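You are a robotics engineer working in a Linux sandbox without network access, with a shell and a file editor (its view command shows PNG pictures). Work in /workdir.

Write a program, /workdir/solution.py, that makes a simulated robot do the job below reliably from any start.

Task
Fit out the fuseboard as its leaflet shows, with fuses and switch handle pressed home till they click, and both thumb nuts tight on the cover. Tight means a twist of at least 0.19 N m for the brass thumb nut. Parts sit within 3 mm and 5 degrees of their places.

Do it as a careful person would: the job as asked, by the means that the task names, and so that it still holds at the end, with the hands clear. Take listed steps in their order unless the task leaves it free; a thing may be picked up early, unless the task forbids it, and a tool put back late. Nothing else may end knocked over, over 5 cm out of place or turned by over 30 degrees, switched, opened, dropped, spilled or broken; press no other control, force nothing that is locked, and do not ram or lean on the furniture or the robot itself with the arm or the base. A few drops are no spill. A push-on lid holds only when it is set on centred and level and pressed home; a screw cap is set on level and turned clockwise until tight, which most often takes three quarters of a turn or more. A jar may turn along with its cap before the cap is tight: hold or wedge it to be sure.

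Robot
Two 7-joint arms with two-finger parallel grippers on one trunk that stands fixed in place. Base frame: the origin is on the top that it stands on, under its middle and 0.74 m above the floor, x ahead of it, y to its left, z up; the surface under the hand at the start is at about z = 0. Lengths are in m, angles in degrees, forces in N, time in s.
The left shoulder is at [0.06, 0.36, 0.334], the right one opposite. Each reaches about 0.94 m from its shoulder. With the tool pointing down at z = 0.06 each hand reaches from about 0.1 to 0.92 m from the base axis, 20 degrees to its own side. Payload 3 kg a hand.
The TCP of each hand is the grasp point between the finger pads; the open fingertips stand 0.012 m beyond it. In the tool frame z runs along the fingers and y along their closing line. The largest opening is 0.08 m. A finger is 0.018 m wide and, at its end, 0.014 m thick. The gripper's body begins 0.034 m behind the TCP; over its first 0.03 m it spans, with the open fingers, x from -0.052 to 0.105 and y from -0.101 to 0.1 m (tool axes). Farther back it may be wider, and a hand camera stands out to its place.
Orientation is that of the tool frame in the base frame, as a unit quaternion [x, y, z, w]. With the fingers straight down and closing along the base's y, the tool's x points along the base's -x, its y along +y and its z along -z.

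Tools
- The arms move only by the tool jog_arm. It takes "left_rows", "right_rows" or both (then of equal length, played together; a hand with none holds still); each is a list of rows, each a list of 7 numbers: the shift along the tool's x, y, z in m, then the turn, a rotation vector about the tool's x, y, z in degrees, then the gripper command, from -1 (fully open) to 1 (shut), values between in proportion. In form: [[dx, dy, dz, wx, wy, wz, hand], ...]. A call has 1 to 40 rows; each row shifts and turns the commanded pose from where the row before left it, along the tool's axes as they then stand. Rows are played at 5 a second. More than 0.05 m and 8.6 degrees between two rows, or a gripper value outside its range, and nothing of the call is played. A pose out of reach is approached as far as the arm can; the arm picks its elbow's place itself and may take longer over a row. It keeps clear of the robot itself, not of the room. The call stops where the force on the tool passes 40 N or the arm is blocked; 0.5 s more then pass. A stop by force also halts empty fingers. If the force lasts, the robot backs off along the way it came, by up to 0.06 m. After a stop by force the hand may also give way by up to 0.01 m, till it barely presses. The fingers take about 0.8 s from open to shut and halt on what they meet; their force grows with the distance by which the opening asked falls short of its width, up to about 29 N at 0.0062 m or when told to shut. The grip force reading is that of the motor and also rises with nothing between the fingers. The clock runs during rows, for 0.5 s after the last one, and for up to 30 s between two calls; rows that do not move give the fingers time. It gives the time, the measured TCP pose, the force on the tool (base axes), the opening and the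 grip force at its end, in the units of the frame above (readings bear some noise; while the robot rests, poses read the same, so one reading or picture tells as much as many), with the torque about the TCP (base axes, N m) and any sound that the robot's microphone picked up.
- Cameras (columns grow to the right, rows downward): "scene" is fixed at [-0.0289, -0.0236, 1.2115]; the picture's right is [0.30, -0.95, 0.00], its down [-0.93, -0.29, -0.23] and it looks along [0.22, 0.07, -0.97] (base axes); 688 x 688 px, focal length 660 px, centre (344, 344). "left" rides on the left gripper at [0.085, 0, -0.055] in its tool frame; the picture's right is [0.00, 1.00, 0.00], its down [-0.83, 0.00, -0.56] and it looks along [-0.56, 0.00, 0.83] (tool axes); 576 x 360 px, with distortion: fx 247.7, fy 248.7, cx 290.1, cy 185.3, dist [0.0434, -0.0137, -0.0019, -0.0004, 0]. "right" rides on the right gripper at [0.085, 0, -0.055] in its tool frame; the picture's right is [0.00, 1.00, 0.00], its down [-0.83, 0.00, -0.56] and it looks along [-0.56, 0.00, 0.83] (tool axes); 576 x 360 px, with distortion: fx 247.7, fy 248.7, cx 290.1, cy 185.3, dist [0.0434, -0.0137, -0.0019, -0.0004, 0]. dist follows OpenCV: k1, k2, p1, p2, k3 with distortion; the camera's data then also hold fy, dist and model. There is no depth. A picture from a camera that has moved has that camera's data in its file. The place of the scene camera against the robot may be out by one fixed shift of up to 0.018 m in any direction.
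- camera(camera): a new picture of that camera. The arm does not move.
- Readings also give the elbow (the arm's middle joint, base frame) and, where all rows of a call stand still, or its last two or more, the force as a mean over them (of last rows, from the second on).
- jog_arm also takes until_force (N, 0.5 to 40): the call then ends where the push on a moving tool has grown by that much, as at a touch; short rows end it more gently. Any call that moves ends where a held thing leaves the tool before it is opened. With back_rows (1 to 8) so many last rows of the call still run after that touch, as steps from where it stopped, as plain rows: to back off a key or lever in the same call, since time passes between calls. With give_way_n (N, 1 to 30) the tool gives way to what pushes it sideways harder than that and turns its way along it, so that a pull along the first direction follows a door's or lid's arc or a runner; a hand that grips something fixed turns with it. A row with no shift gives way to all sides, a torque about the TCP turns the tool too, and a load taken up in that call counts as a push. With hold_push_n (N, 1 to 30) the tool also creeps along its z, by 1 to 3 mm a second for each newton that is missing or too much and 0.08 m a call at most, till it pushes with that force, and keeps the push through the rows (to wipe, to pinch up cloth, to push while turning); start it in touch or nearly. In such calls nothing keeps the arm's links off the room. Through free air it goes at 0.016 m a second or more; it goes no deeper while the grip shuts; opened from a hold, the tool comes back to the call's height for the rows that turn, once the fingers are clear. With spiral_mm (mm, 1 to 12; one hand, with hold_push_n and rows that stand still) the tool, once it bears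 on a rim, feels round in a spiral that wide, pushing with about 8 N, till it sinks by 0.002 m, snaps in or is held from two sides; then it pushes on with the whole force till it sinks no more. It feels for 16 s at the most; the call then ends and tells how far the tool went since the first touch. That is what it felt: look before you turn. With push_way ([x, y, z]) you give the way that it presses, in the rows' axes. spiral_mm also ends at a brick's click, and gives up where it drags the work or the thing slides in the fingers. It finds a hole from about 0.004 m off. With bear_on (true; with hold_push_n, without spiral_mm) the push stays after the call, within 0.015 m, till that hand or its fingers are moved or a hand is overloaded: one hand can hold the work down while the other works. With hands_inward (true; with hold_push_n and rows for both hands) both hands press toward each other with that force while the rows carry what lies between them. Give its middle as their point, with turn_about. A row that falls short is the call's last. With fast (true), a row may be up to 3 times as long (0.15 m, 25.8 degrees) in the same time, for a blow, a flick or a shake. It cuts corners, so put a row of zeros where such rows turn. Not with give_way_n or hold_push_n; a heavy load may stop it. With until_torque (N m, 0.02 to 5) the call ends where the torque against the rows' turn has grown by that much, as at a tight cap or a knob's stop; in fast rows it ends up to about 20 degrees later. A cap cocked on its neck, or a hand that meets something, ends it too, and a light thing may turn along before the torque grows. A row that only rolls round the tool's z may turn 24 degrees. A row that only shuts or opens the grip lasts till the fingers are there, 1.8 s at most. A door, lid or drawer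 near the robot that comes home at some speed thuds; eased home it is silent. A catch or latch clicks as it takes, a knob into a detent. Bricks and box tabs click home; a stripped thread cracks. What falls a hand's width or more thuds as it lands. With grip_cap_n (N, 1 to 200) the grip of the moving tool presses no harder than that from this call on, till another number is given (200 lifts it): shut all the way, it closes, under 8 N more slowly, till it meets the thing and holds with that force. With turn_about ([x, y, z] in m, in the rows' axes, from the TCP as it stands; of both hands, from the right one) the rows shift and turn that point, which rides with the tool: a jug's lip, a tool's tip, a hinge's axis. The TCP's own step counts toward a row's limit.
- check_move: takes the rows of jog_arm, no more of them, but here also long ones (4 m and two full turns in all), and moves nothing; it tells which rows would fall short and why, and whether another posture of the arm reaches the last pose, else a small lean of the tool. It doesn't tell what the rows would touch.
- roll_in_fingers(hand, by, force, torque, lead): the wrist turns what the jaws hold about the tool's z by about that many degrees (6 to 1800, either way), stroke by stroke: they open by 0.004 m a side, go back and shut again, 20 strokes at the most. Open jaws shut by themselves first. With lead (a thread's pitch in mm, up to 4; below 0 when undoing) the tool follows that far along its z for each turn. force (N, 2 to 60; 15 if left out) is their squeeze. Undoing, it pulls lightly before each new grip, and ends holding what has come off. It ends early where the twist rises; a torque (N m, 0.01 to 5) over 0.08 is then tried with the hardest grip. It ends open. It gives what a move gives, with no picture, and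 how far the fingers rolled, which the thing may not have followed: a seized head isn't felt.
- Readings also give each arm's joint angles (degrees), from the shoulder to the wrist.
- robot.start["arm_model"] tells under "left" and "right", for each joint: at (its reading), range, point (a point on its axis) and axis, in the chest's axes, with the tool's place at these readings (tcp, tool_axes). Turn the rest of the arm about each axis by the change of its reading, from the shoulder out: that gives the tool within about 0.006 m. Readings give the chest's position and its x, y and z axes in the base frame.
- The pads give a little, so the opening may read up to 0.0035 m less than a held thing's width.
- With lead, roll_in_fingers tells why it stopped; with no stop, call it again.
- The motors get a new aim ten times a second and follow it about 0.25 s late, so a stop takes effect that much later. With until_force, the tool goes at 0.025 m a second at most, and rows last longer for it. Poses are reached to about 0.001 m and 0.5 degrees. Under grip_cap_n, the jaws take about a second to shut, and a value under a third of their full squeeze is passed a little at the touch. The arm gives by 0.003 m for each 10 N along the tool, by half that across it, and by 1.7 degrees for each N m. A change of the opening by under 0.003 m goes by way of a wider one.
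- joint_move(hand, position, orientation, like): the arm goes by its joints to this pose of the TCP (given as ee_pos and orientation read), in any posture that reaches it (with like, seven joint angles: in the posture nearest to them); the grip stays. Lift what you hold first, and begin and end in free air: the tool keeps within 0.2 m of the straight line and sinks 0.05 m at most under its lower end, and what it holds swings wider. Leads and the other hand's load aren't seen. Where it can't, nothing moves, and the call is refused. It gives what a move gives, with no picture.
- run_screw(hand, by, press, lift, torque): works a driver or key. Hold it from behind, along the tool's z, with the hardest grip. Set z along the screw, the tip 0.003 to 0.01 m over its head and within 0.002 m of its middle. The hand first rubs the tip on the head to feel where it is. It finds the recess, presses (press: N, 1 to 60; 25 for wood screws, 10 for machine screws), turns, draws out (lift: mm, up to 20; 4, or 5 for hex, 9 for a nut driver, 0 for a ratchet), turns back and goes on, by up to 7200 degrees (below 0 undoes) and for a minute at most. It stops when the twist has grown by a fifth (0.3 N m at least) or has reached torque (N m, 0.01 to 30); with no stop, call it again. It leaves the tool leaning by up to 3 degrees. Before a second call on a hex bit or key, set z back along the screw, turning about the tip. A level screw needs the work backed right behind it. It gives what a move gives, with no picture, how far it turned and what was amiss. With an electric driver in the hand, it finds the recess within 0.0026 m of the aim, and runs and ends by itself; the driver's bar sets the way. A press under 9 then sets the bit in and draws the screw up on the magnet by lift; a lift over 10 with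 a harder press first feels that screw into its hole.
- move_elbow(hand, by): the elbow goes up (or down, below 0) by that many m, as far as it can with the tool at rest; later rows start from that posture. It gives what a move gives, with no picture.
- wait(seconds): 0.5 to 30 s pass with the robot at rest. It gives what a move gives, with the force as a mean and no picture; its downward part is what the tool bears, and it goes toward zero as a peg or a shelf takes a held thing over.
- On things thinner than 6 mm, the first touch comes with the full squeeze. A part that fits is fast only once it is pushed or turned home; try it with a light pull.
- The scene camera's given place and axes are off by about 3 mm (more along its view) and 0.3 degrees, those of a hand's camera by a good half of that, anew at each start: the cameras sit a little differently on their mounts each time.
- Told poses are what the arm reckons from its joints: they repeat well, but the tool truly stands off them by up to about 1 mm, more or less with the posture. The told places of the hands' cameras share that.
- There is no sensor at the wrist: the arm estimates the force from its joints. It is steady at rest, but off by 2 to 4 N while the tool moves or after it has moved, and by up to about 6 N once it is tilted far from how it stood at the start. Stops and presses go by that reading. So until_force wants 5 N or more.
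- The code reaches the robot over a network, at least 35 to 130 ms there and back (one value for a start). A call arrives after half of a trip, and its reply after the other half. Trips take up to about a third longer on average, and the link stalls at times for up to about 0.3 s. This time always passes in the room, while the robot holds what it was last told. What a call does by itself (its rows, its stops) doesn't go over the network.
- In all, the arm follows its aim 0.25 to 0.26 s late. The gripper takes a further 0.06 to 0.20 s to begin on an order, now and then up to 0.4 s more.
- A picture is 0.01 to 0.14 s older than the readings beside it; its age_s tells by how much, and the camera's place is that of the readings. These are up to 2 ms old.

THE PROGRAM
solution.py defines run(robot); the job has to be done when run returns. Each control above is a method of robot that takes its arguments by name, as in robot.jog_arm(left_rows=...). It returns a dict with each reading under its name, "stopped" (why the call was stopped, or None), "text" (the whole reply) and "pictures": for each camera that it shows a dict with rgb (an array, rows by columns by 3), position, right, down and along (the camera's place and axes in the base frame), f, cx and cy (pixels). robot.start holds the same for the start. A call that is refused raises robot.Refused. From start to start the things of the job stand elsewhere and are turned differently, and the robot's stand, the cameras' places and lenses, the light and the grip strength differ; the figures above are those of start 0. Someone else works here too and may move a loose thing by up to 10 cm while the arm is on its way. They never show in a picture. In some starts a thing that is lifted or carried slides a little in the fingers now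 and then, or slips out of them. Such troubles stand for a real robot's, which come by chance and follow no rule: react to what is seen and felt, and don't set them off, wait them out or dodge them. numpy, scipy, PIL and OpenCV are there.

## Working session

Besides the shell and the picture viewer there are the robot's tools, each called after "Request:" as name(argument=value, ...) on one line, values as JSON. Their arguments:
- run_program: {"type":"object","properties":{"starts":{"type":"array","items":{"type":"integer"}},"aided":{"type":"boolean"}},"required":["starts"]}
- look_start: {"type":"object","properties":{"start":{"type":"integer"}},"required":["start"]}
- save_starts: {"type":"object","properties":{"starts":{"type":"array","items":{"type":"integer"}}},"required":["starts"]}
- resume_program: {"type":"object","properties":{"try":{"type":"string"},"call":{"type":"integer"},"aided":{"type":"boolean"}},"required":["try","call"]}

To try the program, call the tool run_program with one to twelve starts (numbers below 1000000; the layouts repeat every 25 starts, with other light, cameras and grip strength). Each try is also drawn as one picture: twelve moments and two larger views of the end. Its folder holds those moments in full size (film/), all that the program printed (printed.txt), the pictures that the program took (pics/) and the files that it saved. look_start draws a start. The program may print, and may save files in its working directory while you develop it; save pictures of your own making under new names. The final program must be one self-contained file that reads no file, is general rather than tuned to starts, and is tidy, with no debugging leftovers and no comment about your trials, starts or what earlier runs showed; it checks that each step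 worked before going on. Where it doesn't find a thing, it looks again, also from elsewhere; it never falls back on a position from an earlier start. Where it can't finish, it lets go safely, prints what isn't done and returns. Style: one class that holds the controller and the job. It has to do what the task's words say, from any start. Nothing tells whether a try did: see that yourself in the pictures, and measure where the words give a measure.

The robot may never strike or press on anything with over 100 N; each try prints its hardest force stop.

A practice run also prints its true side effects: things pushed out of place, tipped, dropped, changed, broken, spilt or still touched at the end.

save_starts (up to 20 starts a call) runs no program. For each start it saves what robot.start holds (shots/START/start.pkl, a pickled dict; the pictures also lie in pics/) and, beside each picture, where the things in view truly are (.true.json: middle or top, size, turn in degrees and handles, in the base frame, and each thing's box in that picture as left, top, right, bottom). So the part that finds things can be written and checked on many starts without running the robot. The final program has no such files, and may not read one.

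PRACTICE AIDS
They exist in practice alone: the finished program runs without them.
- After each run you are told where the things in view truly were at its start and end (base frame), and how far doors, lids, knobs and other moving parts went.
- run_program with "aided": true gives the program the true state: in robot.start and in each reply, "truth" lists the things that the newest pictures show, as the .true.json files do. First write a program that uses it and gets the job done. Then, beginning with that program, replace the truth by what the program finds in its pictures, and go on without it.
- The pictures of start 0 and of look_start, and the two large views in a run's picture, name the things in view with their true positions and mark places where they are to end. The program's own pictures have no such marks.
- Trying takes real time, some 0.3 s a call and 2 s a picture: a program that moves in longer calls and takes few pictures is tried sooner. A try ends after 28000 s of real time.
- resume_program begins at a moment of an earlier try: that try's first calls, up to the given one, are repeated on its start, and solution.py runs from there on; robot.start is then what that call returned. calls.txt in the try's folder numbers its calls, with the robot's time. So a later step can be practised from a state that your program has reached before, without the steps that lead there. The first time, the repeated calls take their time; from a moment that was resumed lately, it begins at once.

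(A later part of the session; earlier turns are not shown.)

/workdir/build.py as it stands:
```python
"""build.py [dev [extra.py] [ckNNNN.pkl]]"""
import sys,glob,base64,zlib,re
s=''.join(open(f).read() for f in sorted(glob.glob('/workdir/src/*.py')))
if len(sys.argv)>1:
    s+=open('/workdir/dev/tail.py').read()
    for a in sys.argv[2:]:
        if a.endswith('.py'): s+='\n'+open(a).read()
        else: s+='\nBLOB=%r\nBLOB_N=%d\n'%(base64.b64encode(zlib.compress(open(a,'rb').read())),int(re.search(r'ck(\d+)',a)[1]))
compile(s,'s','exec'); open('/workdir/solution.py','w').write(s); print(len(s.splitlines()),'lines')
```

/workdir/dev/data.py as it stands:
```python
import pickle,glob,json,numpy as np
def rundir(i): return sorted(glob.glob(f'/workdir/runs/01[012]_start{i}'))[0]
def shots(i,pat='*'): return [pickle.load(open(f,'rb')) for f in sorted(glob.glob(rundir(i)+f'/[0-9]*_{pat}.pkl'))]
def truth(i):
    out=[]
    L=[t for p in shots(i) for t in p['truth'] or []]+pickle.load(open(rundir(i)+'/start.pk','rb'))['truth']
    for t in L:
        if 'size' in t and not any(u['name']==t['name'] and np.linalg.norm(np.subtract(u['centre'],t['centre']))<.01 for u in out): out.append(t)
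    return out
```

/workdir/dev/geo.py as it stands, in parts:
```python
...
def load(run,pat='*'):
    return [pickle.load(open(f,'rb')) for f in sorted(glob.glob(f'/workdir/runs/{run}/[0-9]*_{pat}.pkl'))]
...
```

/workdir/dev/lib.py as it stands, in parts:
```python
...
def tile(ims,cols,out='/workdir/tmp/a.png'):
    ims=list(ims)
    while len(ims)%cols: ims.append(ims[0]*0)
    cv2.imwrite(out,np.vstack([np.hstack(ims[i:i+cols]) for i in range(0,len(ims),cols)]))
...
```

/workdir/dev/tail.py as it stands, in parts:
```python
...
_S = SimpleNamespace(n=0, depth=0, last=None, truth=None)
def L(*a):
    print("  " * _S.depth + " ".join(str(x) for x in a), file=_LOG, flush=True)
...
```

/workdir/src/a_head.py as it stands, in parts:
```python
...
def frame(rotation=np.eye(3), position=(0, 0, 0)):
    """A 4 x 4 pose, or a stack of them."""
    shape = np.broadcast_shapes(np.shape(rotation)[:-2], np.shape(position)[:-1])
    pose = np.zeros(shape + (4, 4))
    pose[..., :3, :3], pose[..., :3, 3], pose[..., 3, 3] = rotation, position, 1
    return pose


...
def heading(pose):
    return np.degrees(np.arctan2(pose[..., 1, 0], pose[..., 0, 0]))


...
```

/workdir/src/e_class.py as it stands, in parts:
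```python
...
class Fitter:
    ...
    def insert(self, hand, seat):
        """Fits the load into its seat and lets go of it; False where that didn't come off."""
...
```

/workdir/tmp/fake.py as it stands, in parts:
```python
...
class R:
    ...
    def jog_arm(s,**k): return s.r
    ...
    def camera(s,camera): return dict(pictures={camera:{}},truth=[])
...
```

```bash
cd /workdir; grep -v camera runs/017_start3/log.txt | grep -A3 -i "roll" | cut -c1-700 | head -30; grep -i -B1 -A3 "roll" runs/009_start4/printed.txt | cut -c1-500 | head -40
```

```text
['stopped', 'text', 'clock', 'left_ee_pos', 'left_orientation', 'left_wrist_force', 'left_mean force', 'left_wrist_torque', 'left_width', 'left_finger_force', 'left_joint angles', 'left_elbow', 'right_ee_pos', 'right_orientation', 'right_wrist_force', 'right_mean force', 'right_wrist_torque', 'right_width', 'right_finger_force', 'right_joint angles', 'right_elbow', 'chest position', 'chest axes', 'fingers rolled', 'strokes', 'truth', 'pictures', 'arm_model']
#1 t314 jog_a r 9  (338.2 118.8 123.9 y-34.4 l179.4) F [-0.6, 0.6, -0.8] Tz 0.04 w36.2
NUT [([0.337, 0.119, 0.116], 57.0, [0.109, 0.123])]
#3 t323 roll_ r   (337.4 119.6 123.4 y175.2 l179.5) F [-1.5, -0.1, -0.5] Tz 0.0 w38.0
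ROLL 150 0.08 ['clock: 322.9', 'right_ee_pos: [0.3374, 0.1196, 0.1234]', 'right_wrist_force: [-1.5, -0.1, -0.5]', 'right_mean force: [-1.69, 0.55, -0.29]', 'right_wrist_torque: [0.0, -0.21, 0.0]', 'right_width: 0.038', 'right_finger_force: 0.1', 'right_joint angles: [61.2, 19.7, -1.3, 126.4, 1.6, 34.0, 63.5]', 'fingers rolled: 150.0', 'strokes: 2'] {'stopped': None, 'clock': 322.9, 'fingers rolled': 150.0, 'strokes': 2}
NUT [([0.337, 0.119, 0.115], -94.0, [0.108, 0.122])]
Traceback (most recent call last):
  File "solution.py", line 1625, in run
nut t 232.4 cmd [ 77.2   1.4 131.5] at [ 79.3  -0.4 131.5] F [1.3 0.9 0.7] T [0.47, 0.1, 0.13] w 0.0 stopped in row 13 (right hand): the force on the tool change HEARD None
roll t 234.6 cmd [ 77.2   1.4 131.5] at [ 79.3  -0.3 131.5] F [1.3 0.8 0.8] T [0.47, 0.11, 0.1] w 0.0 the jaws are shut, and hold nothing HEARD None
['stops so far: 3, the hardest at 50 N', 'fingers rolled: 0.0', 'strokes: 0', 'stopped: the jaws are shut, and hold nothing']
[-0.388, 0.921, 0.013, -0.031]
[{'name': 'brass thumb nut', 'centre': [0.353, -0.408, 0.007], 'size': [0.024, 0.024, 0.014], 'yaw': -74.0, 'tilt': 0, 'foot_top_z': [0.0, 0.014]}, {'name': 'brass thumb nut', 'centre': [0.404, 0.007, 0.007], 'size': [0.024, 0.024, 0.014], 'yaw': -134.0, 'tilt': 0, 'foot_top_z': [0.0, 0.014]}]
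roll t 236.8 cmd [ 79.3  -0.3 131.5] at [ 79.3  -0.3 131.5] F [1.4 0.7 1. ] T [0.45, 0.07, 0.1] w 0.0 the jaws are shut, and hold nothing HEARD None
['stops so far: 3, the hardest at 50 N', 'fingers rolled: 0.0', 'strokes: 0', 'stopped: the jaws are shut, and hold nothing']
[-0.388, 0.921, 0.013, -0.031]
[{'name': 'brass thumb nut', 'centre': [0.353, -0.408, 0.007], 'size': [0.024, 0.024, 0.014], 'yaw': -74.0, 'tilt': 0, 'foot_top_z': [0.0, 0.014]}, {'name': 'brass thumb nut', 'centre': [0.404, 0.007, 0.007], 'size': [0.024, 0.024, 0.014], 'yaw': -134.0, 'tilt': 0, 'foot_top_z': [0.0, 0.014]}]
roll t 238.9 cmd [ 79.3  -0.3 131.5] at [ 79.3  -0.3 131.5] F [1.5 0.8 0.9] T [0.5, 0.08, 0.05] w 0.0 the jaws are shut, and hold nothing HEARD None
['stops so far: 3, the hardest at 50 N', 'fingers rolled: 0.0', 'strokes: 0', 'stopped: the jaws are shut, and hold nothing']
[-0.388, 0.921, 0.013, -0.031]
[{'name': 'brass thumb nut', 'centre': [0.353, -0.408, 0.007], 'size': [0.024, 0.024, 0.014], 'yaw': -74.0, 'tilt': 0, 'foot_top_z': [0.0, 0.014]}, {'name': 'brass thumb nut', 'centre': [0.404, 0.007, 0.007], 'size': [0.024, 0.024, 0.014], 'yaw': -134.0, 'tilt': 0, 'foot_top_z': [0.0, 0.014]}]
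roll t 241.1 cmd [ 79.3  -0.3 131.5] at [ 79.3  -0.3 131.5] F [1.7 0.6 1. ] T [0.52, 0.03, 0.02] w 0.0 the jaws are shut, and hold nothing HEARD None
['stops so far: 3, the hardest at 50 N', 'fingers rolled: 0.0', 'strokes: 0', 'stopped: the jaws are shut, and hold nothing']
[-0.388, 0.921, 0.013, -0.031]
[{'name': 'brass thumb nut', 'centre': [0.353, -0.408, 0.007], 'size': [0.024, 0.024, 0.014], 'yaw': -74.0, 'tilt': 0, 'foot_top_z': [0.0, 0.014]}, {'name': 'brass thumb nut', 'centre': [0.404, 0.007, 0.007], 'size': [0.024, 0.024, 0.014], 'yaw': -134.0, 'tilt': 0, 'foot_top_z': [0.0, 0.014]}]
grip right 243.2 [0.2905, -0.0953, 0.1913] [-0.387, 0.922, 0.014, -0.03] F [1.5, -0.8, -0.9] T [0.31, 0.08, -0.04] w 0.0524 0.0 None ['stops so far: 3, the hardest at 50 N']
--
nut t 267.5 cmd [-140.7   -0.8  130.3] at [-140.6   -0.4  130.3] F [ 1.1  1.5 -0.1] T [0.4, 0.13, -0.06] w 0.0238 stopped in row 10 (right hand): the force on the tool change HEARD None
roll t 322.8 cmd [-140.7   -0.8  130.3] at [-140.7   -0.2  127.1] F [ 1.7  0.5 -1. ] T [0.34, 0.18, -0.02] w 0.0378  HEARD None
['stops so far: 3, the hardest at 50 N', 'fingers rolled: 720.0', 'strokes: 6']
[-0.392, 0.92, -0.004, -0.003]
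[{'name': 'brass thumb nut', 'centre': [0.284, 0.125, 0.119], 'size': [0.024, 0.024, 0.014], 'yaw': -14.0, 'tilt': 0, 'foot_top_z': [0.112, 0.126]}, {'name': 'brass thumb nut', 'centre': [0.404, 0.007, 0.007], 'size': [0.024, 0.024, 0.014], 'yaw': -134.0, 'tilt': 0, 'foot_top_z': [0.0, 0.014]}]
roll t 378.2 cmd [-140.7   -0.2  127.1] at [-140.8   -0.3  123.4] F [ 1.1  0.6 -0.5] T [0.44, 0.09, -0.01] w 0.0381  HEARD None
['stops so far: 3, the hardest at 50 N', 'fingers rolled: 720.0', 'strokes: 5']
[-0.4, 0.917, -0.009, -0.006]
[{'name': 'brass thumb nut', 'centre': [0.284, 0.125, 0.117], 'size': [0.024, 0.024, 0.014], 'yaw': -13.0, 'tilt': 0, 'foot_top_z': [0.11, 0.124]}, {'name': 'brass thumb nut', 'centre': [0.404, 0.007, 0.007], 'size': [0.024, 0.024, 0.014], 'yaw': -134.0, 'tilt': 0, 'foot_top_z': [0.0, 0.014]}]
roll t 435.4 cmd [-140.8   -0.3  123.4] at [-140.8   -0.6  121.2] F [ 1.7  0.7 -2. ] T [0.57, -0.07, -0.02] w 0.0381  HEARD None
['stops so far: 3, the hardest at 50 N', 'fingers rolled: 720.0', 'strokes: 6']
[-0.405, 0.914, -0.008, -0.007]
[{'name': 'brass thumb nut', 'centre': [0.283, 0.125, 0.115], 'size': [0.024, 0.024, 0.014], 'yaw': -12.0, 'tilt': 0, 'foot_top_z': [0.108, 0.122]}, {'name': 'brass thumb nut', 'centre': [0.404, 0.007, 0.007], 'size': [0.024, 0.024, 0.014], 'yaw': -134.0, 'tilt': 0, 'foot_top_z': [0.0, 0.014]}]
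roll t 493.5 cmd [-140.8   -0.6  121.2] at [-140.2   -0.9  122.7] F [ 2.3  0.3 -1.2] T [0.37, 0.0, 0.0] w 0.0381  HEARD None
['stops so far: 3, the hardest at 50 N', 'fingers rolled: 720.0', 'strokes: 5']
[-0.404, 0.915, -0.004, -0.007]
[{'name': 'brass thumb nut', 'centre': [0.283, 0.125, 0.115], 'size': [0.024, 0.024, 0.014], 'yaw': -37.0, 'tilt': 0, 'foot_top_z': [0.108, 0.122]}, {'name': 'brass thumb nut', 'centre': [0.404, 0.007, 0.007], 'size': [0.024, 0.024, 0.014], 'yaw': -134.0, 'tilt': 0, 'foot_top_z': [0.0, 0.014]}]
```

```bash
cd /workdir; export OMP_NUM_THREADS=1 OPENBLAS_NUM_THREADS=1; grep -n "CHECKPOINT\|> tighten" runs/023_start20/log.txt | tail -6; python - <<'E'
import pickle,glob
for r in ('018_start3','016_start3','021_start1','021_start0'):
    print(r,max(max(pickle.load(open(f,'rb'))['read'][h+'_finger_force'] for h in('left','right')) for f in sorted(glob.glob(f'runs/{r}/p*.pkl'))[-40:]))
E
grep -n "until_torque" runs/016_start3/calls.txt | head -3;  grep "STOP" runs/016_start3/log.txt | tail -12 | cut -c1-220; head -5 runs/023_start20/calls.txt; sed -n '612,622p' runs/023_start20/calls.txt | cut -c1-150; python dev/sum.py 023_start20 612 622 130
```

```text
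1078:CHECKPOINT 531
1127:CHECKPOINT 555
1128:> tighten <brass nut (283.8 89.6 114.3 y-29.6 l0.0) 0.68>
1172:CHECKPOINT 592
1220:CHECKPOINT 615
1221:> tighten <brass nut (284.5 -129.0 114.3 y-59.6 l0.0) 0.78>
018_start3 40.5
016_start3 40.7
021_start1 25.5
021_start0 29.5
      #81 t169 jog_a r 3 uf7 (337.9 120.6 132.2 y-83.2 l179.5) F [-2.9, 0.6, -0.2] Tz 0.18 w23.5 STOP stopped in row 3 (right hand): the force on the tool changed by as much as was asked; the commanded pose now l
    #133 t338 joint r   (341.3 105.3 122.7 y91.5 l175.8) F [-1.9, 1.3, 0.8] Tz 0.03 w35.5 STOP stopped (right hand): the force on the tool passed its limit at 52 N (the readings are from after the stop); t
      #152 t362 jog_a r 3 uf7 (251.8 -83.4 131.8 y-82.9 l179.8) F [-1.0, -0.7, -0.3] Tz 0.13 w23.5 STOP stopped in row 3 (right hand): the force on the tool changed by as much as was asked; the commanded pose now l
#181 t409 jog_a l 9  (252.4 -83.5 127.2 y176.3 l179.8) F [1.2, 0.0, 1.7] Tz 0.04 w23.5 STOP stopped in row 4 (left hand): the torque grew by the amount asked; the commanded pose is now the measured one
#186 t415 jog_a l 9  (250.3 -83.7 127.6 y-150.5 l179.6) F [-2.1, 0.7, 1.0] Tz -0.01 w23.5 STOP stopped in row 4 (left hand): the torque grew by the amount asked; the commanded pose is now the measured one
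#191 t422 jog_a l 9  (250.8 -83.1 126.3 y64.6 l179.8) F [-1.4, 0.7, 0.7] Tz 0.14 w23.5 STOP stopped in row 9 (left hand): the torque grew by the amount asked; the commanded pose is now the measured one
#196 t428 jog_a l 9  (250.9 -83.1 126.1 y138.9 l179.9) F [-2.3, 1.8, 2.5] Tz -0.04 w23.5 STOP stopped in row 7 (left hand): the torque grew by the amount asked; the commanded pose is now the measured one
1 1.4 s jog_arm
2 4.5 s joint_move
3 7.5 s joint_move
4 10.0 s joint_move
5 10.1 s camera
612 968.2 s jog_arm
613 969.5 s jog_arm
614 969.6 s camera
615 970.6 s jog_arm
616 972.4 s jog_arm
617 973.8 s joint_move
618 973.9 s check_move
619 974.8 s jog_arm
620 974.9 s camera
621 976.7 s jog_arm
622 978.9 s jog_arm
#612 t968 l 1  (283.8 -130.6 131.7 y45.4 l170.1) F [2.0 1.4 0.0] Tz -0.03 w35.8 g0
#613 t970 l 4  (283.9 -130.1 177.1 y45.4 l170.1) F [0.7 -0.6 0.4] Tz -0.17 w35.8 g0
> is_seated left <brass nut None 0.58> (80.0 0.0 114.3 y30.0 l0.0)
< measure_board (284.2 -50.1 -1.1 y-89.8 l0.0)  score 0.37
< is_seated True  <brass nut (284.5 -129.0 114.3 y-59.6 l0.0) 0.78>TRUE err [-0.5  1.   0.3] yaw -42.0 tilt 0 z [0.114 0.128]
#615 t971 l 2  (286.3 -129.1 185.3 y44.8 l170.0) F [0.5 -0.8 -1.6] Tz -0.15 w35.8 g0
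< insert True
< install <brass nut (284.5 -129.0 114.3 y-59.6 l0.0) 0.78> 6.1s
CHECKPOINT 615
> tighten <brass nut (284.5 -129.0 114.3 y-59.6 l0.0) 0.78>
> reach_for_nut <brass nut (284.5 -129.0 114.3 y-59.6 l0.0) 0.78>
#616 t972 l 1  (286.0 -129.0 185.0 y44.8 l170.0) F [0.3 -0.6 -1.5] Tz -0.2 w33.6 g0
#617 t974 joint l   (285.0 -128.9 184.4 y60.0 l180.0) F [0.4 -0.1 0.9] Tz -0.03 w33.6 g0 [63 10 2 129 -1 40 -54] off2
< reach_for_nut [left <way (284.5 -129.0 124.5 y60.0 l180.0)> 108]
#619 t975 l 2  (284.9 -129.4 154.7 y59.9 l179.9) F [-0.8 -1.5 0.9] Tz 0.04 w33.6 g0
< measure_board (284.5 -49.1 -0.3 y-89.8 l0.1)  score 0.41
#621 t977 l 4 uf9 (285.2 -129.3 124.3 y59.9 l179.9) F [0.8 -0.4 0.7] Tz 0.08 w33.6 g0
#622 t979 l 8  (285.3 -129.0 124.3 y168.1 l179.7) F [0.4 -0.2 0.6] Tz -0.07 w33.6 g0
```

```bash
cd /workdir; cat > dev/x_tw.py <<'E'
def experiment(robot):
    hand = "left"; R = robot._r
    def jog(rows, **k): return R.jog_arm(**{hand + "_rows": rows}, **k)
    def yaw():
        t = R.camera(camera=hand)["truth"]; p = np.array(_S.last[hand + "_ee_pos"])
        n = min([x for x in t if "nut" in x["name"]], key=lambda x: np.linalg.norm(p - x["centre"]))
        return n["yaw"], n["centre"][2]
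    def torque(n): return np.array([R.wait(seconds=0.5)[hand + "_wrist_torque"][2] for _ in range(n)])
    def row(d, g): return [0, 0, 0, 0, 0, d, g]
    OPEN = 0.15
    L("start", yaw())
    for s in range(3):
        jog([row(0, 1)] * 6, grip_cap_n=5)
        for _ in range(3):
            r = jog([row(24, 1)] * 3); L("light", yaw(), r[hand + "_finger_force"], r[hand + "_width"])
        jog([row(0, OPEN)] + [row(-24, OPEN)] * 9, grip_cap_n=200)
    z = torque(16); L("zero", z.mean().round(3), z.std().round(3), yaw())
    r = jog([row(0, 1)] * 3); L("shut", r[hand + "_finger_force"], yaw())
    for s in range(22):
        r = jog([row(3, 1)]); t = torque(8)
        L("step", 3 * s + 3, yaw(), "T %.3f" % (t.mean() - z.mean()), "first %.2f" % (t[:3].mean() - z.mean()), r[hand + "_width"])
    jog([row(0, OPEN)] + [row(-22, OPEN)] * 3); z = torque(16); L("zero", z.mean().round(3), z.std().round(3), yaw())
    for s in range(3):
        jog([row(0, 1)] + [row(24, 1)] * 9); L("fast", yaw()); jog([row(0, OPEN)] + [row(-24, OPEN)] * 9); L("open", yaw())
    for s in range(2):
        jog([row(0, 1)] + [row(3, 1)] * 36); L("slow", yaw()); jog([row(0, OPEN)] + [row(-21.6, OPEN)] * 5); L("open", yaw())
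    for tq in (0.15, 0.19, 0.22):
        r = R.roll_in_fingers(hand=hand, by=60, force=60, torque=tq, lead=1.0); L("roll", tq, r["stopped"], r["fingers rolled"], yaw())
E
python build.py dev dev/x_tw.py
```

```text
1899 lines
```

Request:
resume_program(try="023_start20", call=640, aided=true)

```text
start 20: the program ran to its end; ended at 1403 s after 308 calls; force stops 0; side effects: sr cup4 tipped; sr cup4 was pushed out of place; picture: runs/024_start20/film.png
truly, at the start (base frame, m): spare fuseboard middle [0.285, -0.05, 0.06], turned -90.0 degrees; red fuse shield middle [0.335, -0.469, 0.008], turned -76.0 degrees; blue fuse shield middle [0.095, -0.041, 0.008], turned 44.0 degrees; white fuse shield middle [0.209, -0.303, 0.008], turned -14.0 degrees; green fuse shield middle [0.316, -0.4, 0.008], turned -174.0 degrees; white fuse shield middle [0.442, -0.094, 0.008], turned -163.0 degrees; yellow fuse shield middle [0.477, -0.184, 0.008], turned -22.0 degrees; clear fuse cover middle [0.343, 0.468, 0.033], turned 178.0 degrees; red fuse carrier middle [0.423, 0.127, 0.02], turned -82.0 degrees; blue fuse carrier middle [0.42, -0.006, 0.02], turned -52.0 degrees; white fuse carrier middle [0.096, 0.08, 0.02], turned 128.0 degrees; green fuse carrier middle [0.027, 0.155, 0.02], turned -21.0 degrees; white fuse carrier middle [0.406, 0.258, 0.02], turned -59.0 degrees; yellow fuse carrier middle [0.457, 0.374, 0.02], turned 140.0 degrees; main switch handle middle [0.515, -0.378, 0.012], turned 96.0 degrees; brass thumb nut middle [0.4, -0.378, 0.007], turned 20.0 degrees
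truly, at the end (base frame, m): spare fuseboard middle [0.284, -0.05, 0.06], turned -90.0 degrees; blue fuse shield middle [0.129, -0.077, 0.008], turned 44.0 degrees; green fuse shield middle [0.285, -0.035, 0.066], turned -90.0 degrees; clear fuse cover middle [0.285, -0.019, 0.091], turned 90.0 degrees; white fuse carrier middle [0.284, -0.067, 0.08], turned -91.0 degrees; green fuse carrier middle [0.285, -0.035, 0.083], turned 90.0 degrees; main switch handle middle [0.284, -0.18, 0.082], turned -89.0 degrees; brass thumb nut middle [0.284, -0.13, 0.115], turned -74.0 degrees; white pizza box lid flap middle [0.24, -1.002, 0.002], turned to 0.0 degrees (shut 90.0, open 0.0); fuseboard leaflet middle [0.626, 0.032, 0.133], turned -91.0 degrees; white pizza box left lid wing middle [0.132, -1.112, 0.002], turned to 0.0 degrees (shut 90.0, open 0.0); white pizza box lid middle [0.24, -1.115, 0.002], turned to 0.0 degrees (shut 90.0, open 0.0); grooved fuse rest middle [0.245, 0.29, 0.01], turned -90.0 degrees
truly, parts that move: white pizza box lid flap turns from 90 (shut) to 0 (open) degrees: 0 at the start, 0 to 0 on the way, 0 at the end; white pizza box left lid wing turns from 90 (shut) to 0 (open) degrees: 0 at the start, 0 to 0 on the way, 0 at the end; white pizza box lid turns from 90 (shut) to 0 (open) degrees: 0 at the start, 0 to 0 on the way, 0 at the end
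calls 0 clock 1051.8 cpu 2
```

```bash
cd /workdir; cat runs/024_start20/log.txt | cut -c1-200; ls runs/024_start20 runs/024_start20/film
```

```text
/workdir/runs/024_start20
start (174.0, 0.116)
light (102.0, 0.115) 6.7 0.0245
light (30.0, 0.115) 7.2 0.0245
light (-41.0, 0.115) 4.6 0.0247
light (-57.0, 0.115) 4.6 0.0242
light (-60.0, 0.115) 5.0 0.0245
light (-63.0, 0.115) 6.0 0.0247
light (-63.0, 0.115) 4.7 0.0247
light (-64.0, 0.115) 3.8 0.0245
light (-64.0, 0.115) 4.9 0.025
zero -0.069 0.017 (-64.0, 0.115)
shut 24.1 (-64.0, 0.115)
step 3 (-64.0, 0.115) T 0.071 first 0.12 0.0242
step 6 (-64.0, 0.115) T -0.031 first 0.06 0.0242
step 9 (-64.0, 0.115) T -0.014 first 0.05 0.0242
step 12 (-64.0, 0.115) T -0.033 first 0.05 0.024
step 15 (-64.0, 0.115) T -0.059 first -0.09 0.024
step 18 (-63.0, 0.115) T -0.072 first -0.01 0.0238
step 21 (-64.0, 0.115) T 0.054 first 0.01 0.0238
step 24 (-64.0, 0.115) T 0.054 first 0.03 0.0238
step 27 (-65.0, 0.115) T 0.054 first 0.09 0.0238
step 30 (-65.0, 0.115) T 0.137 first 0.09 0.024
step 33 (-65.0, 0.115) T 0.019 first 0.02 0.024
step 36 (-65.0, 0.115) T 0.074 first 0.11 0.0242
step 39 (-65.0, 0.115) T 0.041 first 0.03 0.0242
step 42 (-65.0, 0.115) T -0.023 first -0.08 0.0242
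step 45 (-65.0, 0.115) T -0.041 first -0.03 0.024
step 48 (-65.0, 0.115) T -0.106 first -0.13 0.024
step 51 (-65.0, 0.115) T -0.076 first -0.02 0.0238
step 54 (-65.0, 0.115) T 0.081 first 0.13 0.0238
step 57 (-66.0, 0.115) T 0.133 first 0.13 0.0238
step 60 (-66.0, 0.115) T 0.107 first 0.05 0.024
step 63 (-66.0, 0.115) T 0.108 first 0.12 0.024
step 66 (-66.0, 0.115) T 0.096 first 0.10 0.0242
zero -0.024 0.022 (-66.0, 0.115)
fast (-69.0, 0.115)
open (-69.0, 0.115)
fast (-70.0, 0.115)
open (-70.0, 0.115)
fast (-71.0, 0.115)
open (-71.0, 0.115)
slow (-72.0, 0.115)
open (-72.0, 0.115)
slow (-73.0, 0.115)
open (-73.0, 0.115)
roll 0.15 the twist at the wrist rose to the torque asked for 1.0 (-73.0, 0.115)
roll 0.19 the twist at the wrist rose to the torque asked for 1.0 (-73.0, 0.115)
roll 0.22 None 60.0 (-74.0, 0.115)
runs/024_start20:
calls.txt
film
film.png
log.txt
pics
printed.txt
solution.py

runs/024_start20/film:
00_0s.png
01_60s.png
02_130s.png
03_163s.png
04_232s.png
05_334s.png
06_468s.png
07_649s.png
08_890s.png
09_1044s.png
10_1219s.png
11_1403s.png
```

View /workdir/runs/024_start20/film.png

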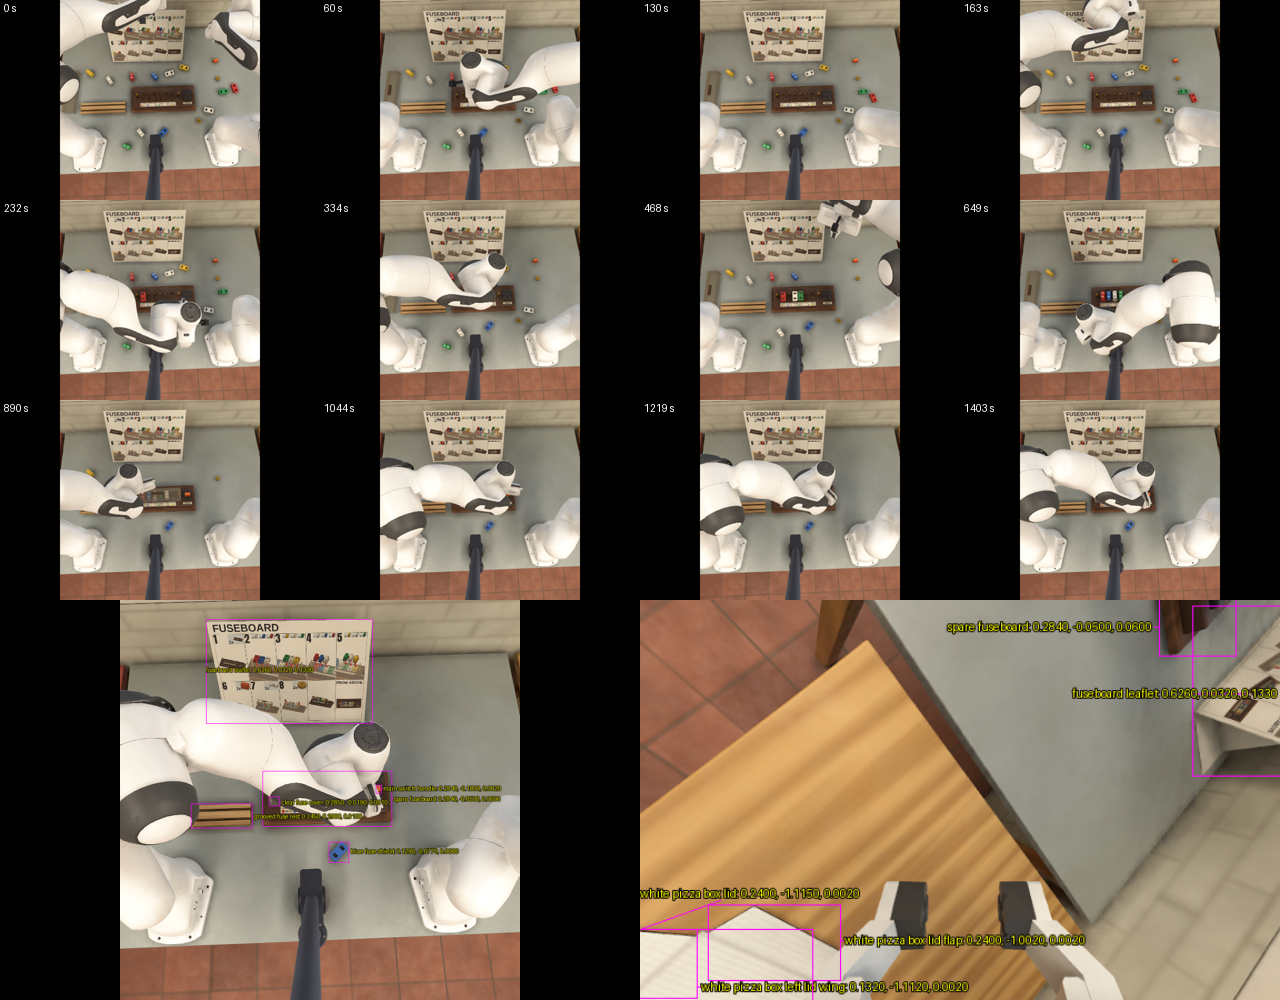

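```bash
cd /workdir; export OMP_NUM_THREADS=1 OPENBLAS_NUM_THREADS=1; cat > dev/x_tw.py <<'E'
def experiment(robot):
    hand = "left"; R = robot._r
    def jog(rows, **k): return R.jog_arm(**{hand + "_rows": rows}, **k)
    def yaw():
        t = R.camera(camera=hand)["truth"]; p = np.array(_S.last[hand + "_ee_pos"])
        n = min([x for x in t if "nut" in x["name"]], key=lambda x: np.linalg.norm(p - x["centre"]))
        return n["yaw"], n["centre"][2]
    def row(d, g, z=0, x=0): return [x, 0, z, 0, 0, d, g]
    def st(r): return r[hand + "_ee_pos"], r.get(hand + "_mean force"), r[hand + "_wrist_torque"][2], r[hand + "_width"], r["stopped"], r.get("heard")
    OPEN = 0.15
    back = lambda n=9: jog([row(0, OPEN)] + [row(-24, OPEN)] * n)
    jog([row(0, 1)] + [row(24, 1)] * 8); back(8); L("start", yaw())
    for s in range(2):
        jog([row(0, 1)] + [row(24, 1)] * 9); L("normal", yaw()); back()
    jog([row(0, 1)] * 2)
    for s in range(4):
        L("pull", st(jog([row(0, 1, -0.0015)] + [row(0, 1)] * 3)))
    jog([row(0, OPEN)]); jog([row(0, OPEN, 0.006)]); L(yaw())
    for d in (72, 48, 25):
        try:
            for s in range(2):
                jog([row(0, 1)]); r = jog([row(d, 1)] * (216 // d), fast=True); L("fast", d, yaw(), st(r))
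                jog([row(0, OPEN)] + [row(-(216 // d) * d / 9, OPEN)] * 9)
            break
        except R.Refused as e: L("refused", d, str(e)[:150])
    jog([row(0, OPEN, -0.014)]); jog([row(0, 0.7)]); L("above", st(jog([row(0, 0.7, 0.002)] * 3, until_force=6)))
    for push in (15, 30):
        r = jog([row(0, 0.7)] * 6 + [row(8, 0.7)] * 10, hold_push_n=push); L("top", push, yaw(), st(r))
    r = jog([row(0, 0.7, -0.012)]); L(st(r), yaw())
E
python build.py dev dev/x_tw.py
python - <<'E'
import pickle,glob,json,collections
job=('fuse','thumb nut','switch handle')
seen=collections.defaultdict(dict)
for f in glob.glob('runs/*/p*.pkl')+glob.glob('runs/*/*.pk'):
    try: p=pickle.load(open(f,'rb'))
    except Exception: continue
    if not isinstance(p,dict): continue
    for t in p.get('truth') or []:
        if not any(j in t['name'] for j in job): seen[f.split('/')[1].split('_')[1]][t['name']]=(t.get('centre'),t.get('size'),t.get('foot_top_z'))
for k,v in seen.items():
    print(k,'; '.join('%s %s %s'%(n,c[0],c[2]) for n,c in v.items())[:420])
E
```

```text
1900 lines
start3 poaching cup [0.175, 0.975, 0.024] [0.0, 0.048]; poacher lid [0.355, 0.91, 0.032] [0.0, 0.064]
start9 white pizza box lid flap [0.29, -0.752, 0.002] None
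start1 poacher lid [0.305, 0.91, 0.032] [0.0, 0.064]; white pizza box lid flap [0.24, -0.952, 0.002] None; white pizza box left lid wing [0.132, -1.062, 0.002] None; poaching cup [0.125, 0.865, 0.024] [0.0, 0.048]
```

Request:
resume_program(try="023_start20", call=640, aided=true)

```text
start 20: the program ran to its end; ended at 1100 s after 38 calls; force stops 2, the hardest at 40 N; side effects: sr cup4 tipped; sr cup4 was pushed out of place; picture: runs/025_start20/film.png
truly, at the start (base frame, m): spare fuseboard middle [0.285, -0.05, 0.06], turned -90.0 degrees; red fuse shield middle [0.335, -0.469, 0.008], turned -76.0 degrees; blue fuse shield middle [0.095, -0.041, 0.008], turned 44.0 degrees; white fuse shield middle [0.209, -0.303, 0.008], turned -14.0 degrees; green fuse shield middle [0.316, -0.4, 0.008], turned -174.0 degrees; white fuse shield middle [0.442, -0.094, 0.008], turned -163.0 degrees; yellow fuse shield middle [0.477, -0.184, 0.008], turned -22.0 degrees; clear fuse cover middle [0.343, 0.468, 0.033], turned 178.0 degrees; red fuse carrier middle [0.423, 0.127, 0.02], turned -82.0 degrees; blue fuse carrier middle [0.42, -0.006, 0.02], turned -52.0 degrees; white fuse carrier middle [0.096, 0.08, 0.02], turned 128.0 degrees; green fuse carrier middle [0.027, 0.155, 0.02], turned -21.0 degrees; white fuse carrier middle [0.406, 0.258, 0.02], turned -59.0 degrees; yellow fuse carrier middle [0.457, 0.374, 0.02], turned 140.0 degrees; main switch handle middle [0.515, -0.378, 0.012], turned 96.0 degrees; brass thumb nut middle [0.4, -0.378, 0.007], turned 20.0 degrees
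truly, at the end (base frame, m): spare fuseboard middle [0.284, -0.049, 0.06], turned -90.0 degrees; blue fuse shield middle [0.129, -0.077, 0.008], turned 44.0 degrees; green fuse shield middle [0.285, -0.035, 0.066], turned -90.0 degrees; white fuse shield middle [0.285, -0.004, 0.066], turned -90.0 degrees; clear fuse cover middle [0.285, -0.018, 0.091], turned 90.0 degrees; white fuse carrier middle [0.284, -0.067, 0.08], turned -91.0 degrees; green fuse carrier middle [0.284, -0.035, 0.083], turned 90.0 degrees; white fuse carrier middle [0.284, -0.004, 0.083], turned -90.0 degrees; main switch handle middle [0.284, -0.179, 0.082], turned -89.0 degrees; brass thumb nut middle [0.284, -0.129, 0.115], turned -72.0 degrees; white pizza box lid flap middle [0.24, -1.002, 0.002], turned to 0.0 degrees (shut 90.0, open 0.0); fuseboard leaflet middle [0.626, 0.032, 0.133], turned -91.0 degrees; white pizza box left lid wing middle [0.132, -1.112, 0.002], turned to 0.0 degrees (shut 90.0, open 0.0); white pizza box lid middle [0.24, -1.115, 0.002], turned to 0.0 degrees (shut 90.0, open 0.0); grooved fuse rest middle [0.245, 0.29, 0.01], turned -90.0 degrees
truly, parts that move: white pizza box lid flap turns from 90 (shut) to 0 (open) degrees: 0 at the start, 0 to 0 on the way, 0 at the end; white pizza box left lid wing turns from 90 (shut) to 0 (open) degrees: 0 at the start, 0 to 0 on the way, 0 at the end; white pizza box lid turns from 90 (shut) to 0 (open) degrees: 0 at the start, 0 to 0 on the way, 0 at the end
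calls 0 clock 1051.8 cpu 1
```

```bash
cd /workdir; cat runs/025_start20/log.txt | cut -c1-260; export OMP_NUM_THREADS=1; python - <<'E'
import sys; sys.path.insert(0,'dev')
from lib import *
import os
# pictures that look outward over the side tables
best=[]
for run in ('023_start20','023_start9','023_start0','023_start5'):
    c=[]
    for f in sorted(glob.glob(f'runs/{run}/p*.pkl')):
        p=pickle.load(open(f,'rb')); c.append((np.array(p['along'])[1]*.4+p['position'][1]*.6,f,p))
    c.sort(key=lambda e:e[0])
    for e in (c[0],c[1],c[-1]): best.append(e[2]['rgb'][::-1,::-1,::-1].copy()); print(e[1],np.round(e[2]['position'],2),np.round(e[2]['along'],2))
tile(best,3)
E
```

```text
/workdir/runs/025_start20
start (-18.0, 0.115)
normal (-67.0, 0.115)
normal (-70.0, 0.115)
pull ([0.2849, -0.1291, 0.1249], [0.56, 0.16, -2.1], 0.0, 0.0238, None, None)
pull ([0.2849, -0.1291, 0.1249], [0.88, -1.37, -7.95], -0.04, 0.0238, None, None)
pull ([0.2849, -0.1291, 0.1249], [0.64, -1.3, -11.6], -0.07, 0.0238, None, None)
pull ([0.2848, -0.1293, 0.1264], [0.57, -1.19, -13.64], -0.02, 0.0238, None, None)
(-70.0, 0.115)
refused 72 row 1 steps farther than a row can; nothing moved
refused 48 row 1 steps farther than a row can; nothing moved
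fast 25 (-71.0, 0.115) ([0.2848, -0.1294, 0.1245], None, -0.29, 0.024, None, None)
fast 25 (-72.0, 0.115) ([0.2847, -0.1294, 0.1243], None, -0.13, 0.0242, None, None)
above ([0.2854, -0.1289, 0.1341], None, 0.09, 0.012, None, None)
top 15 (-72.0, 0.115) ([0.2844, -0.1297, 0.1341], None, -0.08, 0.012, 'stopped in row 11 (left hand): the force on the tool passed its limit at 40 N (the readings are from after the stop); the commanded pose is now the measured one', None)
top 30 (-72.0, 0.115) ([0.2841, -0.1308, 0.1341], None, 0.05, 0.012, 'stopped in row 8 (left hand): the force on the tool passed its limit at 40 N (the readings are from after the stop); the commanded pose is now the measured one', None)
([0.2839, -0.1303, 0.1458], None, -0.17, 0.012, None, None) (-72.0, 0.115)
runs/023_start20/p0601.pkl [ 0.38 -0.29  0.06] [ 0.18 -0.67 -0.72]
runs/023_start20/p0598.pkl [ 0.38 -0.29  0.1 ] [ 0.18 -0.67 -0.72]
runs/023_start20/p0005.pkl [0.14 0.66 0.42] [ 0.01  0.01 -1.  ]
runs/023_start9/p0061.pkl [ 0.35 -0.76  0.42] [-0.  0. -1.]
runs/023_start9/p0018.pkl [ 0.14 -0.66  0.42] [ 0. -0. -1.]
runs/023_start9/p0424.pkl [0.12 0.69 0.25] [ 0.25  0.33 -0.91]
runs/023_start0/p0018.pkl [ 0.14 -0.66  0.42] [ 0. -0. -1.]
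runs/023_start0/p0020.pkl [ 0.38 -0.52  0.42] [ 0. -0. -1.]
runs/023_start0/p0328.pkl [0.22 0.55 0.26] [-0.12  0.39 -0.91]
runs/023_start5/p0018.pkl [ 0.14 -0.66  0.42] [ 0.   -0.01 -1.  ]
runs/023_start5/p0020.pkl [ 0.38 -0.52  0.42] [ 0.  0. -1.]
runs/023_start5/p0005.pkl [0.14 0.66 0.42] [ 0.  0. -1.]
```

View /workdir/tmp/a.png

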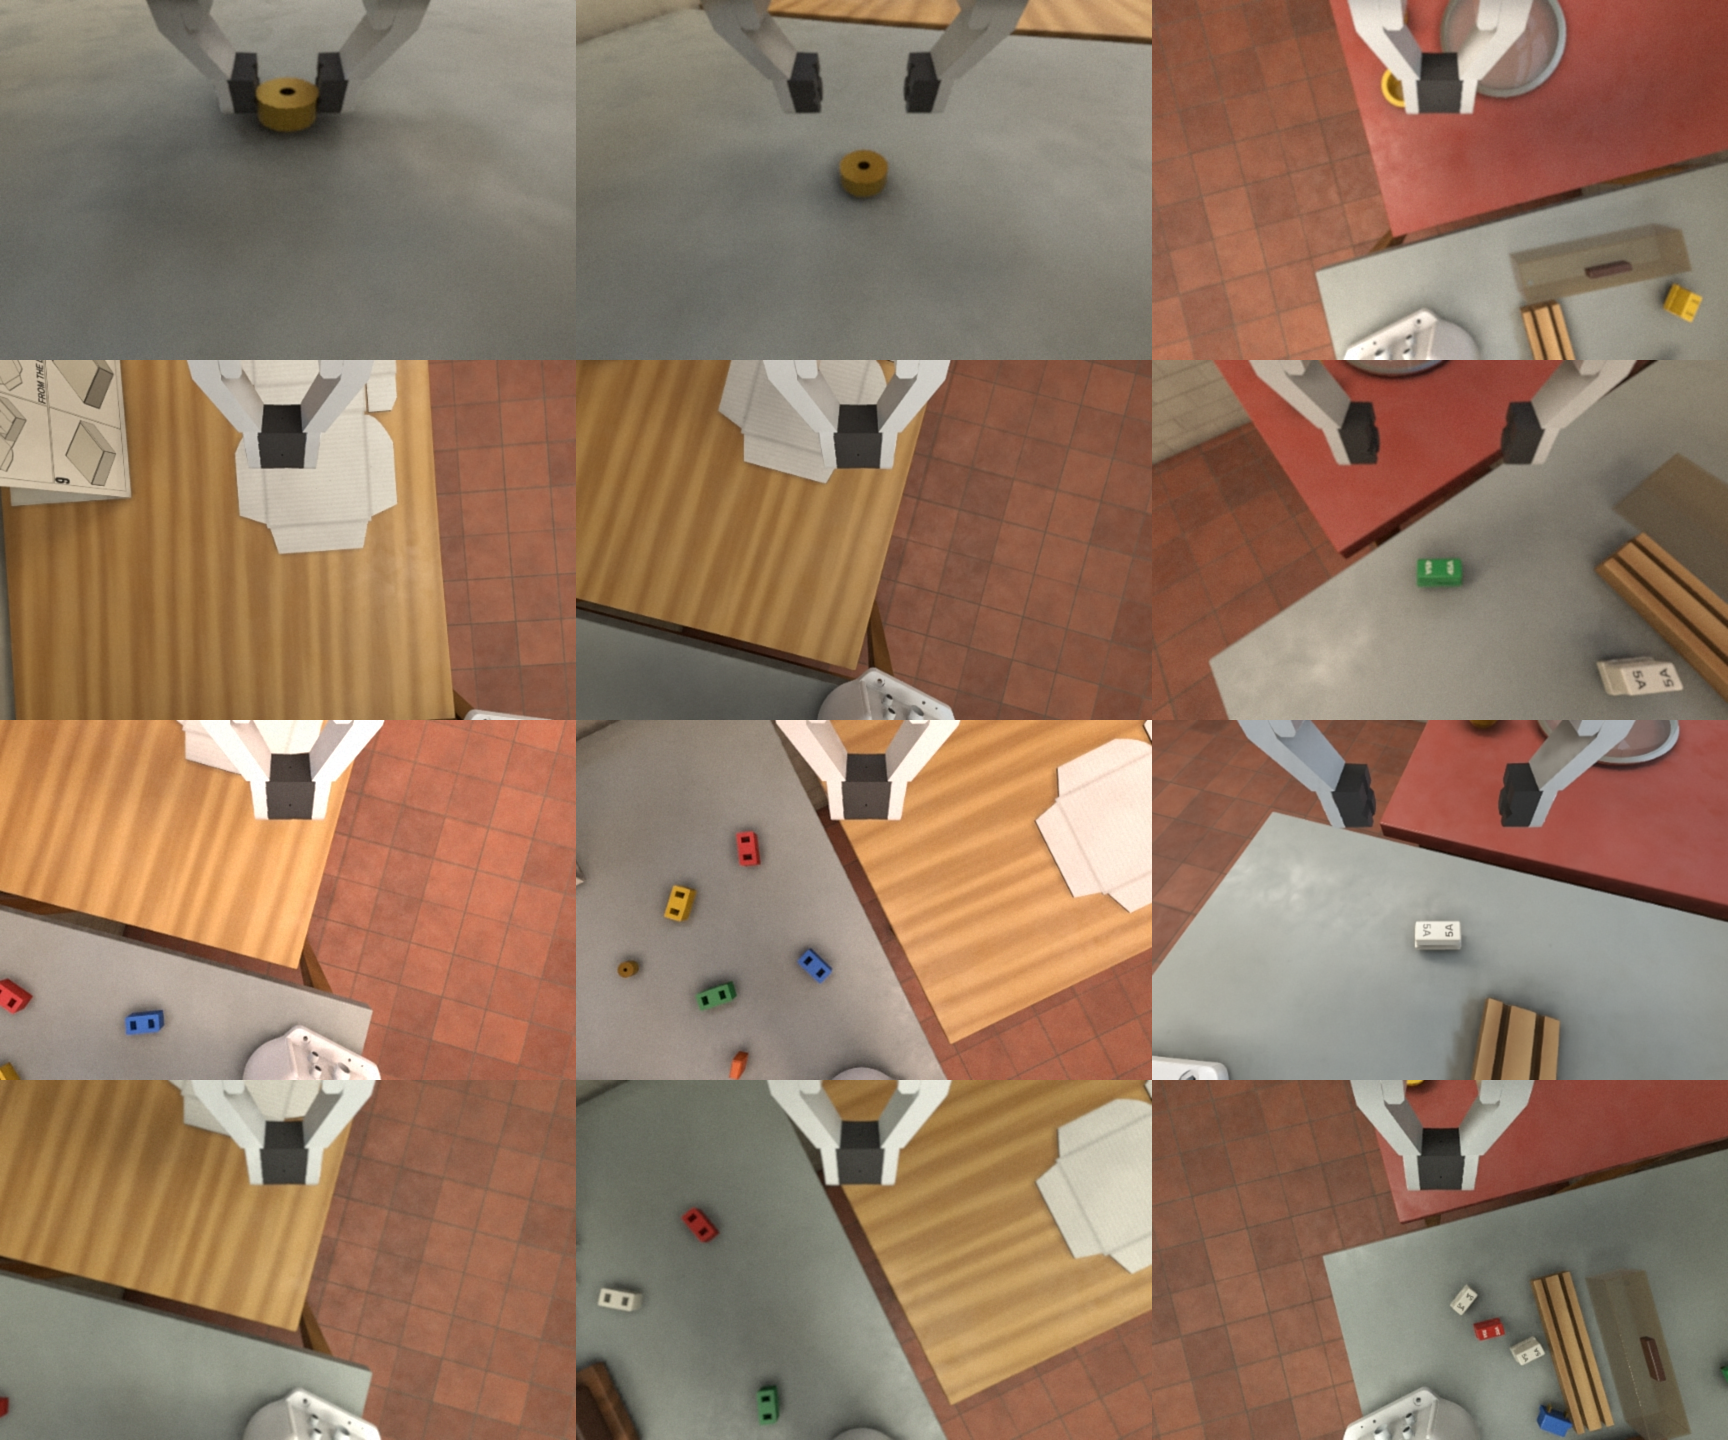

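```bash
cd /workdir; export OMP_NUM_THREADS=1 OPENBLAS_NUM_THREADS=1; cat > dev/x_tw.py <<'E'
def experiment(robot):
    hand = "left"; R = robot._r
    def jog(rows, **k): return R.jog_arm(**{hand + "_rows": rows}, **k)
    def yaw():
        t = R.camera(camera=hand)["truth"]; p = np.array(_S.last[hand + "_ee_pos"])
        n = min([x for x in t if "nut" in x["name"]], key=lambda x: np.linalg.norm(p - x["centre"]))
        return n["yaw"]
    def row(d, g, z=0, x=0): return [x, 0, z, 0, 0, d, g]
    OPEN = 0.15; q0 = R.start[hand + "_joint angles"][6]
    def hd(r): return heading(frame(Rotation.from_quat(r[hand + "_orientation"]).as_matrix()))
    h0 = hd(R.start)
    def turned(r): return (h0 - hd(r) + 20) % 360 - 20
    def back(r):
        d = turned(r); n = int(abs(d) // 24) + 1
        return jog([row(0, OPEN)] + [row(round(-d / n, 1), OPEN)] * n)
    for s in range(4):
        r = jog([row(0, 1)] + [row(24, 1)] * 9); back(r)
    L("start", yaw())
    for g, ths in ((OPEN, (0.1, 0.15, 0.2, 0.25)), (1, (0.19, 0.25, 0.3, 0.35, 0.4, 0.45))):
        for th in ths:
            out = []
            for s in range(4):
                jog([row(0, g)] * 2); r = jog([row(6, g)] * 15, until_torque=th); out.append(round(turned(r)) if r["stopped"] else None); back(r)
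            L("grip", g, "th", th, out, yaw())
    for tq in (0.19, 0.2, 0.21, 0.22, 0.24, 0.19, 0.19, 0.19):
        t0 = R.wait(seconds=0.5)["clock"]
        r = R.roll_in_fingers(hand=hand, by=40, force=60, torque=tq, lead=1.0); L("roll", tq, r["stopped"], r["fingers rolled"], r["strokes"], round(r["clock"] - t0, 1), yaw(), round(turned(r)), r[hand + "_ee_pos"])
        r = back(r); jog([row(7, OPEN)]); h0 -= 7
E
python build.py dev dev/x_tw.py; ls runs/024_start20/pics | head -3
```

```text
1899 lines
1001_left.json
1001_left.png
1003_left.json
```

Request:
resume_program(try="023_start20", call=640, aided=true)

```text
start 20: the program ran to its end; ended at 1450 s after 179 calls; force stops 0; side effects: sr cup4 tipped; sr cup4 was pushed out of place; picture: runs/026_start20/film.png
truly, at the start (base frame, m): spare fuseboard middle [0.285, -0.05, 0.06], turned -90.0 degrees; red fuse shield middle [0.335, -0.469, 0.008], turned -76.0 degrees; blue fuse shield middle [0.095, -0.041, 0.008], turned 44.0 degrees; white fuse shield middle [0.209, -0.303, 0.008], turned -14.0 degrees; green fuse shield middle [0.316, -0.4, 0.008], turned -174.0 degrees; white fuse shield middle [0.442, -0.094, 0.008], turned -163.0 degrees; yellow fuse shield middle [0.477, -0.184, 0.008], turned -22.0 degrees; clear fuse cover middle [0.343, 0.468, 0.033], turned 178.0 degrees; red fuse carrier middle [0.423, 0.127, 0.02], turned -82.0 degrees; blue fuse carrier middle [0.42, -0.006, 0.02], turned -52.0 degrees; white fuse carrier middle [0.096, 0.08, 0.02], turned 128.0 degrees; green fuse carrier middle [0.027, 0.155, 0.02], turned -21.0 degrees; white fuse carrier middle [0.406, 0.258, 0.02], turned -59.0 degrees; yellow fuse carrier middle [0.457, 0.374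, 0.02], turned 140.0 degrees; main switch handle middle [0.515, -0.378, 0.012], turned 96.0 degrees; brass thumb nut middle [0.4, -0.378, 0.007], turned 20.0 degrees
truly, at the end (base frame, m): spare fuseboard middle [0.285, -0.049, 0.06], turned -90.0 degrees; blue fuse shield middle [0.129, -0.077, 0.008], turned 44.0 degrees; green fuse shield middle [0.285, -0.035, 0.066], turned -90.0 degrees; clear fuse cover middle [0.285, -0.018, 0.09], turned 90.0 degrees; white fuse carrier middle [0.285, -0.067, 0.08], turned -90.0 degrees; green fuse carrier middle [0.285, -0.035, 0.083], turned 90.0 degrees; main switch handle middle [0.284, -0.179, 0.082], turned -89.0 degrees; brass thumb nut middle [0.285, -0.129, 0.115], turned -78.0 degrees; white pizza box lid flap middle [0.24, -1.002, 0.002], turned to 0.0 degrees (shut 90.0, open 0.0); fuseboard leaflet middle [0.626, 0.032, 0.133], turned -91.0 degrees; white pizza box left lid wing middle [0.132, -1.112, 0.002], turned to 0.0 degrees (shut 90.0, open 0.0); white pizza box lid middle [0.24, -1.115, 0.002], turned to 0.0 degrees (shut 90.0, open 0.0); grooved fuse rest middle [0.245, 0.29, 0.01], turned -90.0 degrees
truly, parts that move: white pizza box lid flap turns from 90 (shut) to 0 (open) degrees: 0 at the start, 0 to 0 on the way, 0 at the end; white pizza box left lid wing turns from 90 (shut) to 0 (open) degrees: 0 at the start, 0 to 0 on the way, 0 at the end; white pizza box lid turns from 90 (shut) to 0 (open) degrees: 0 at the start, 0 to 0 on the way, 0 at the end
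calls 0 clock 1051.8 cpu 1
```

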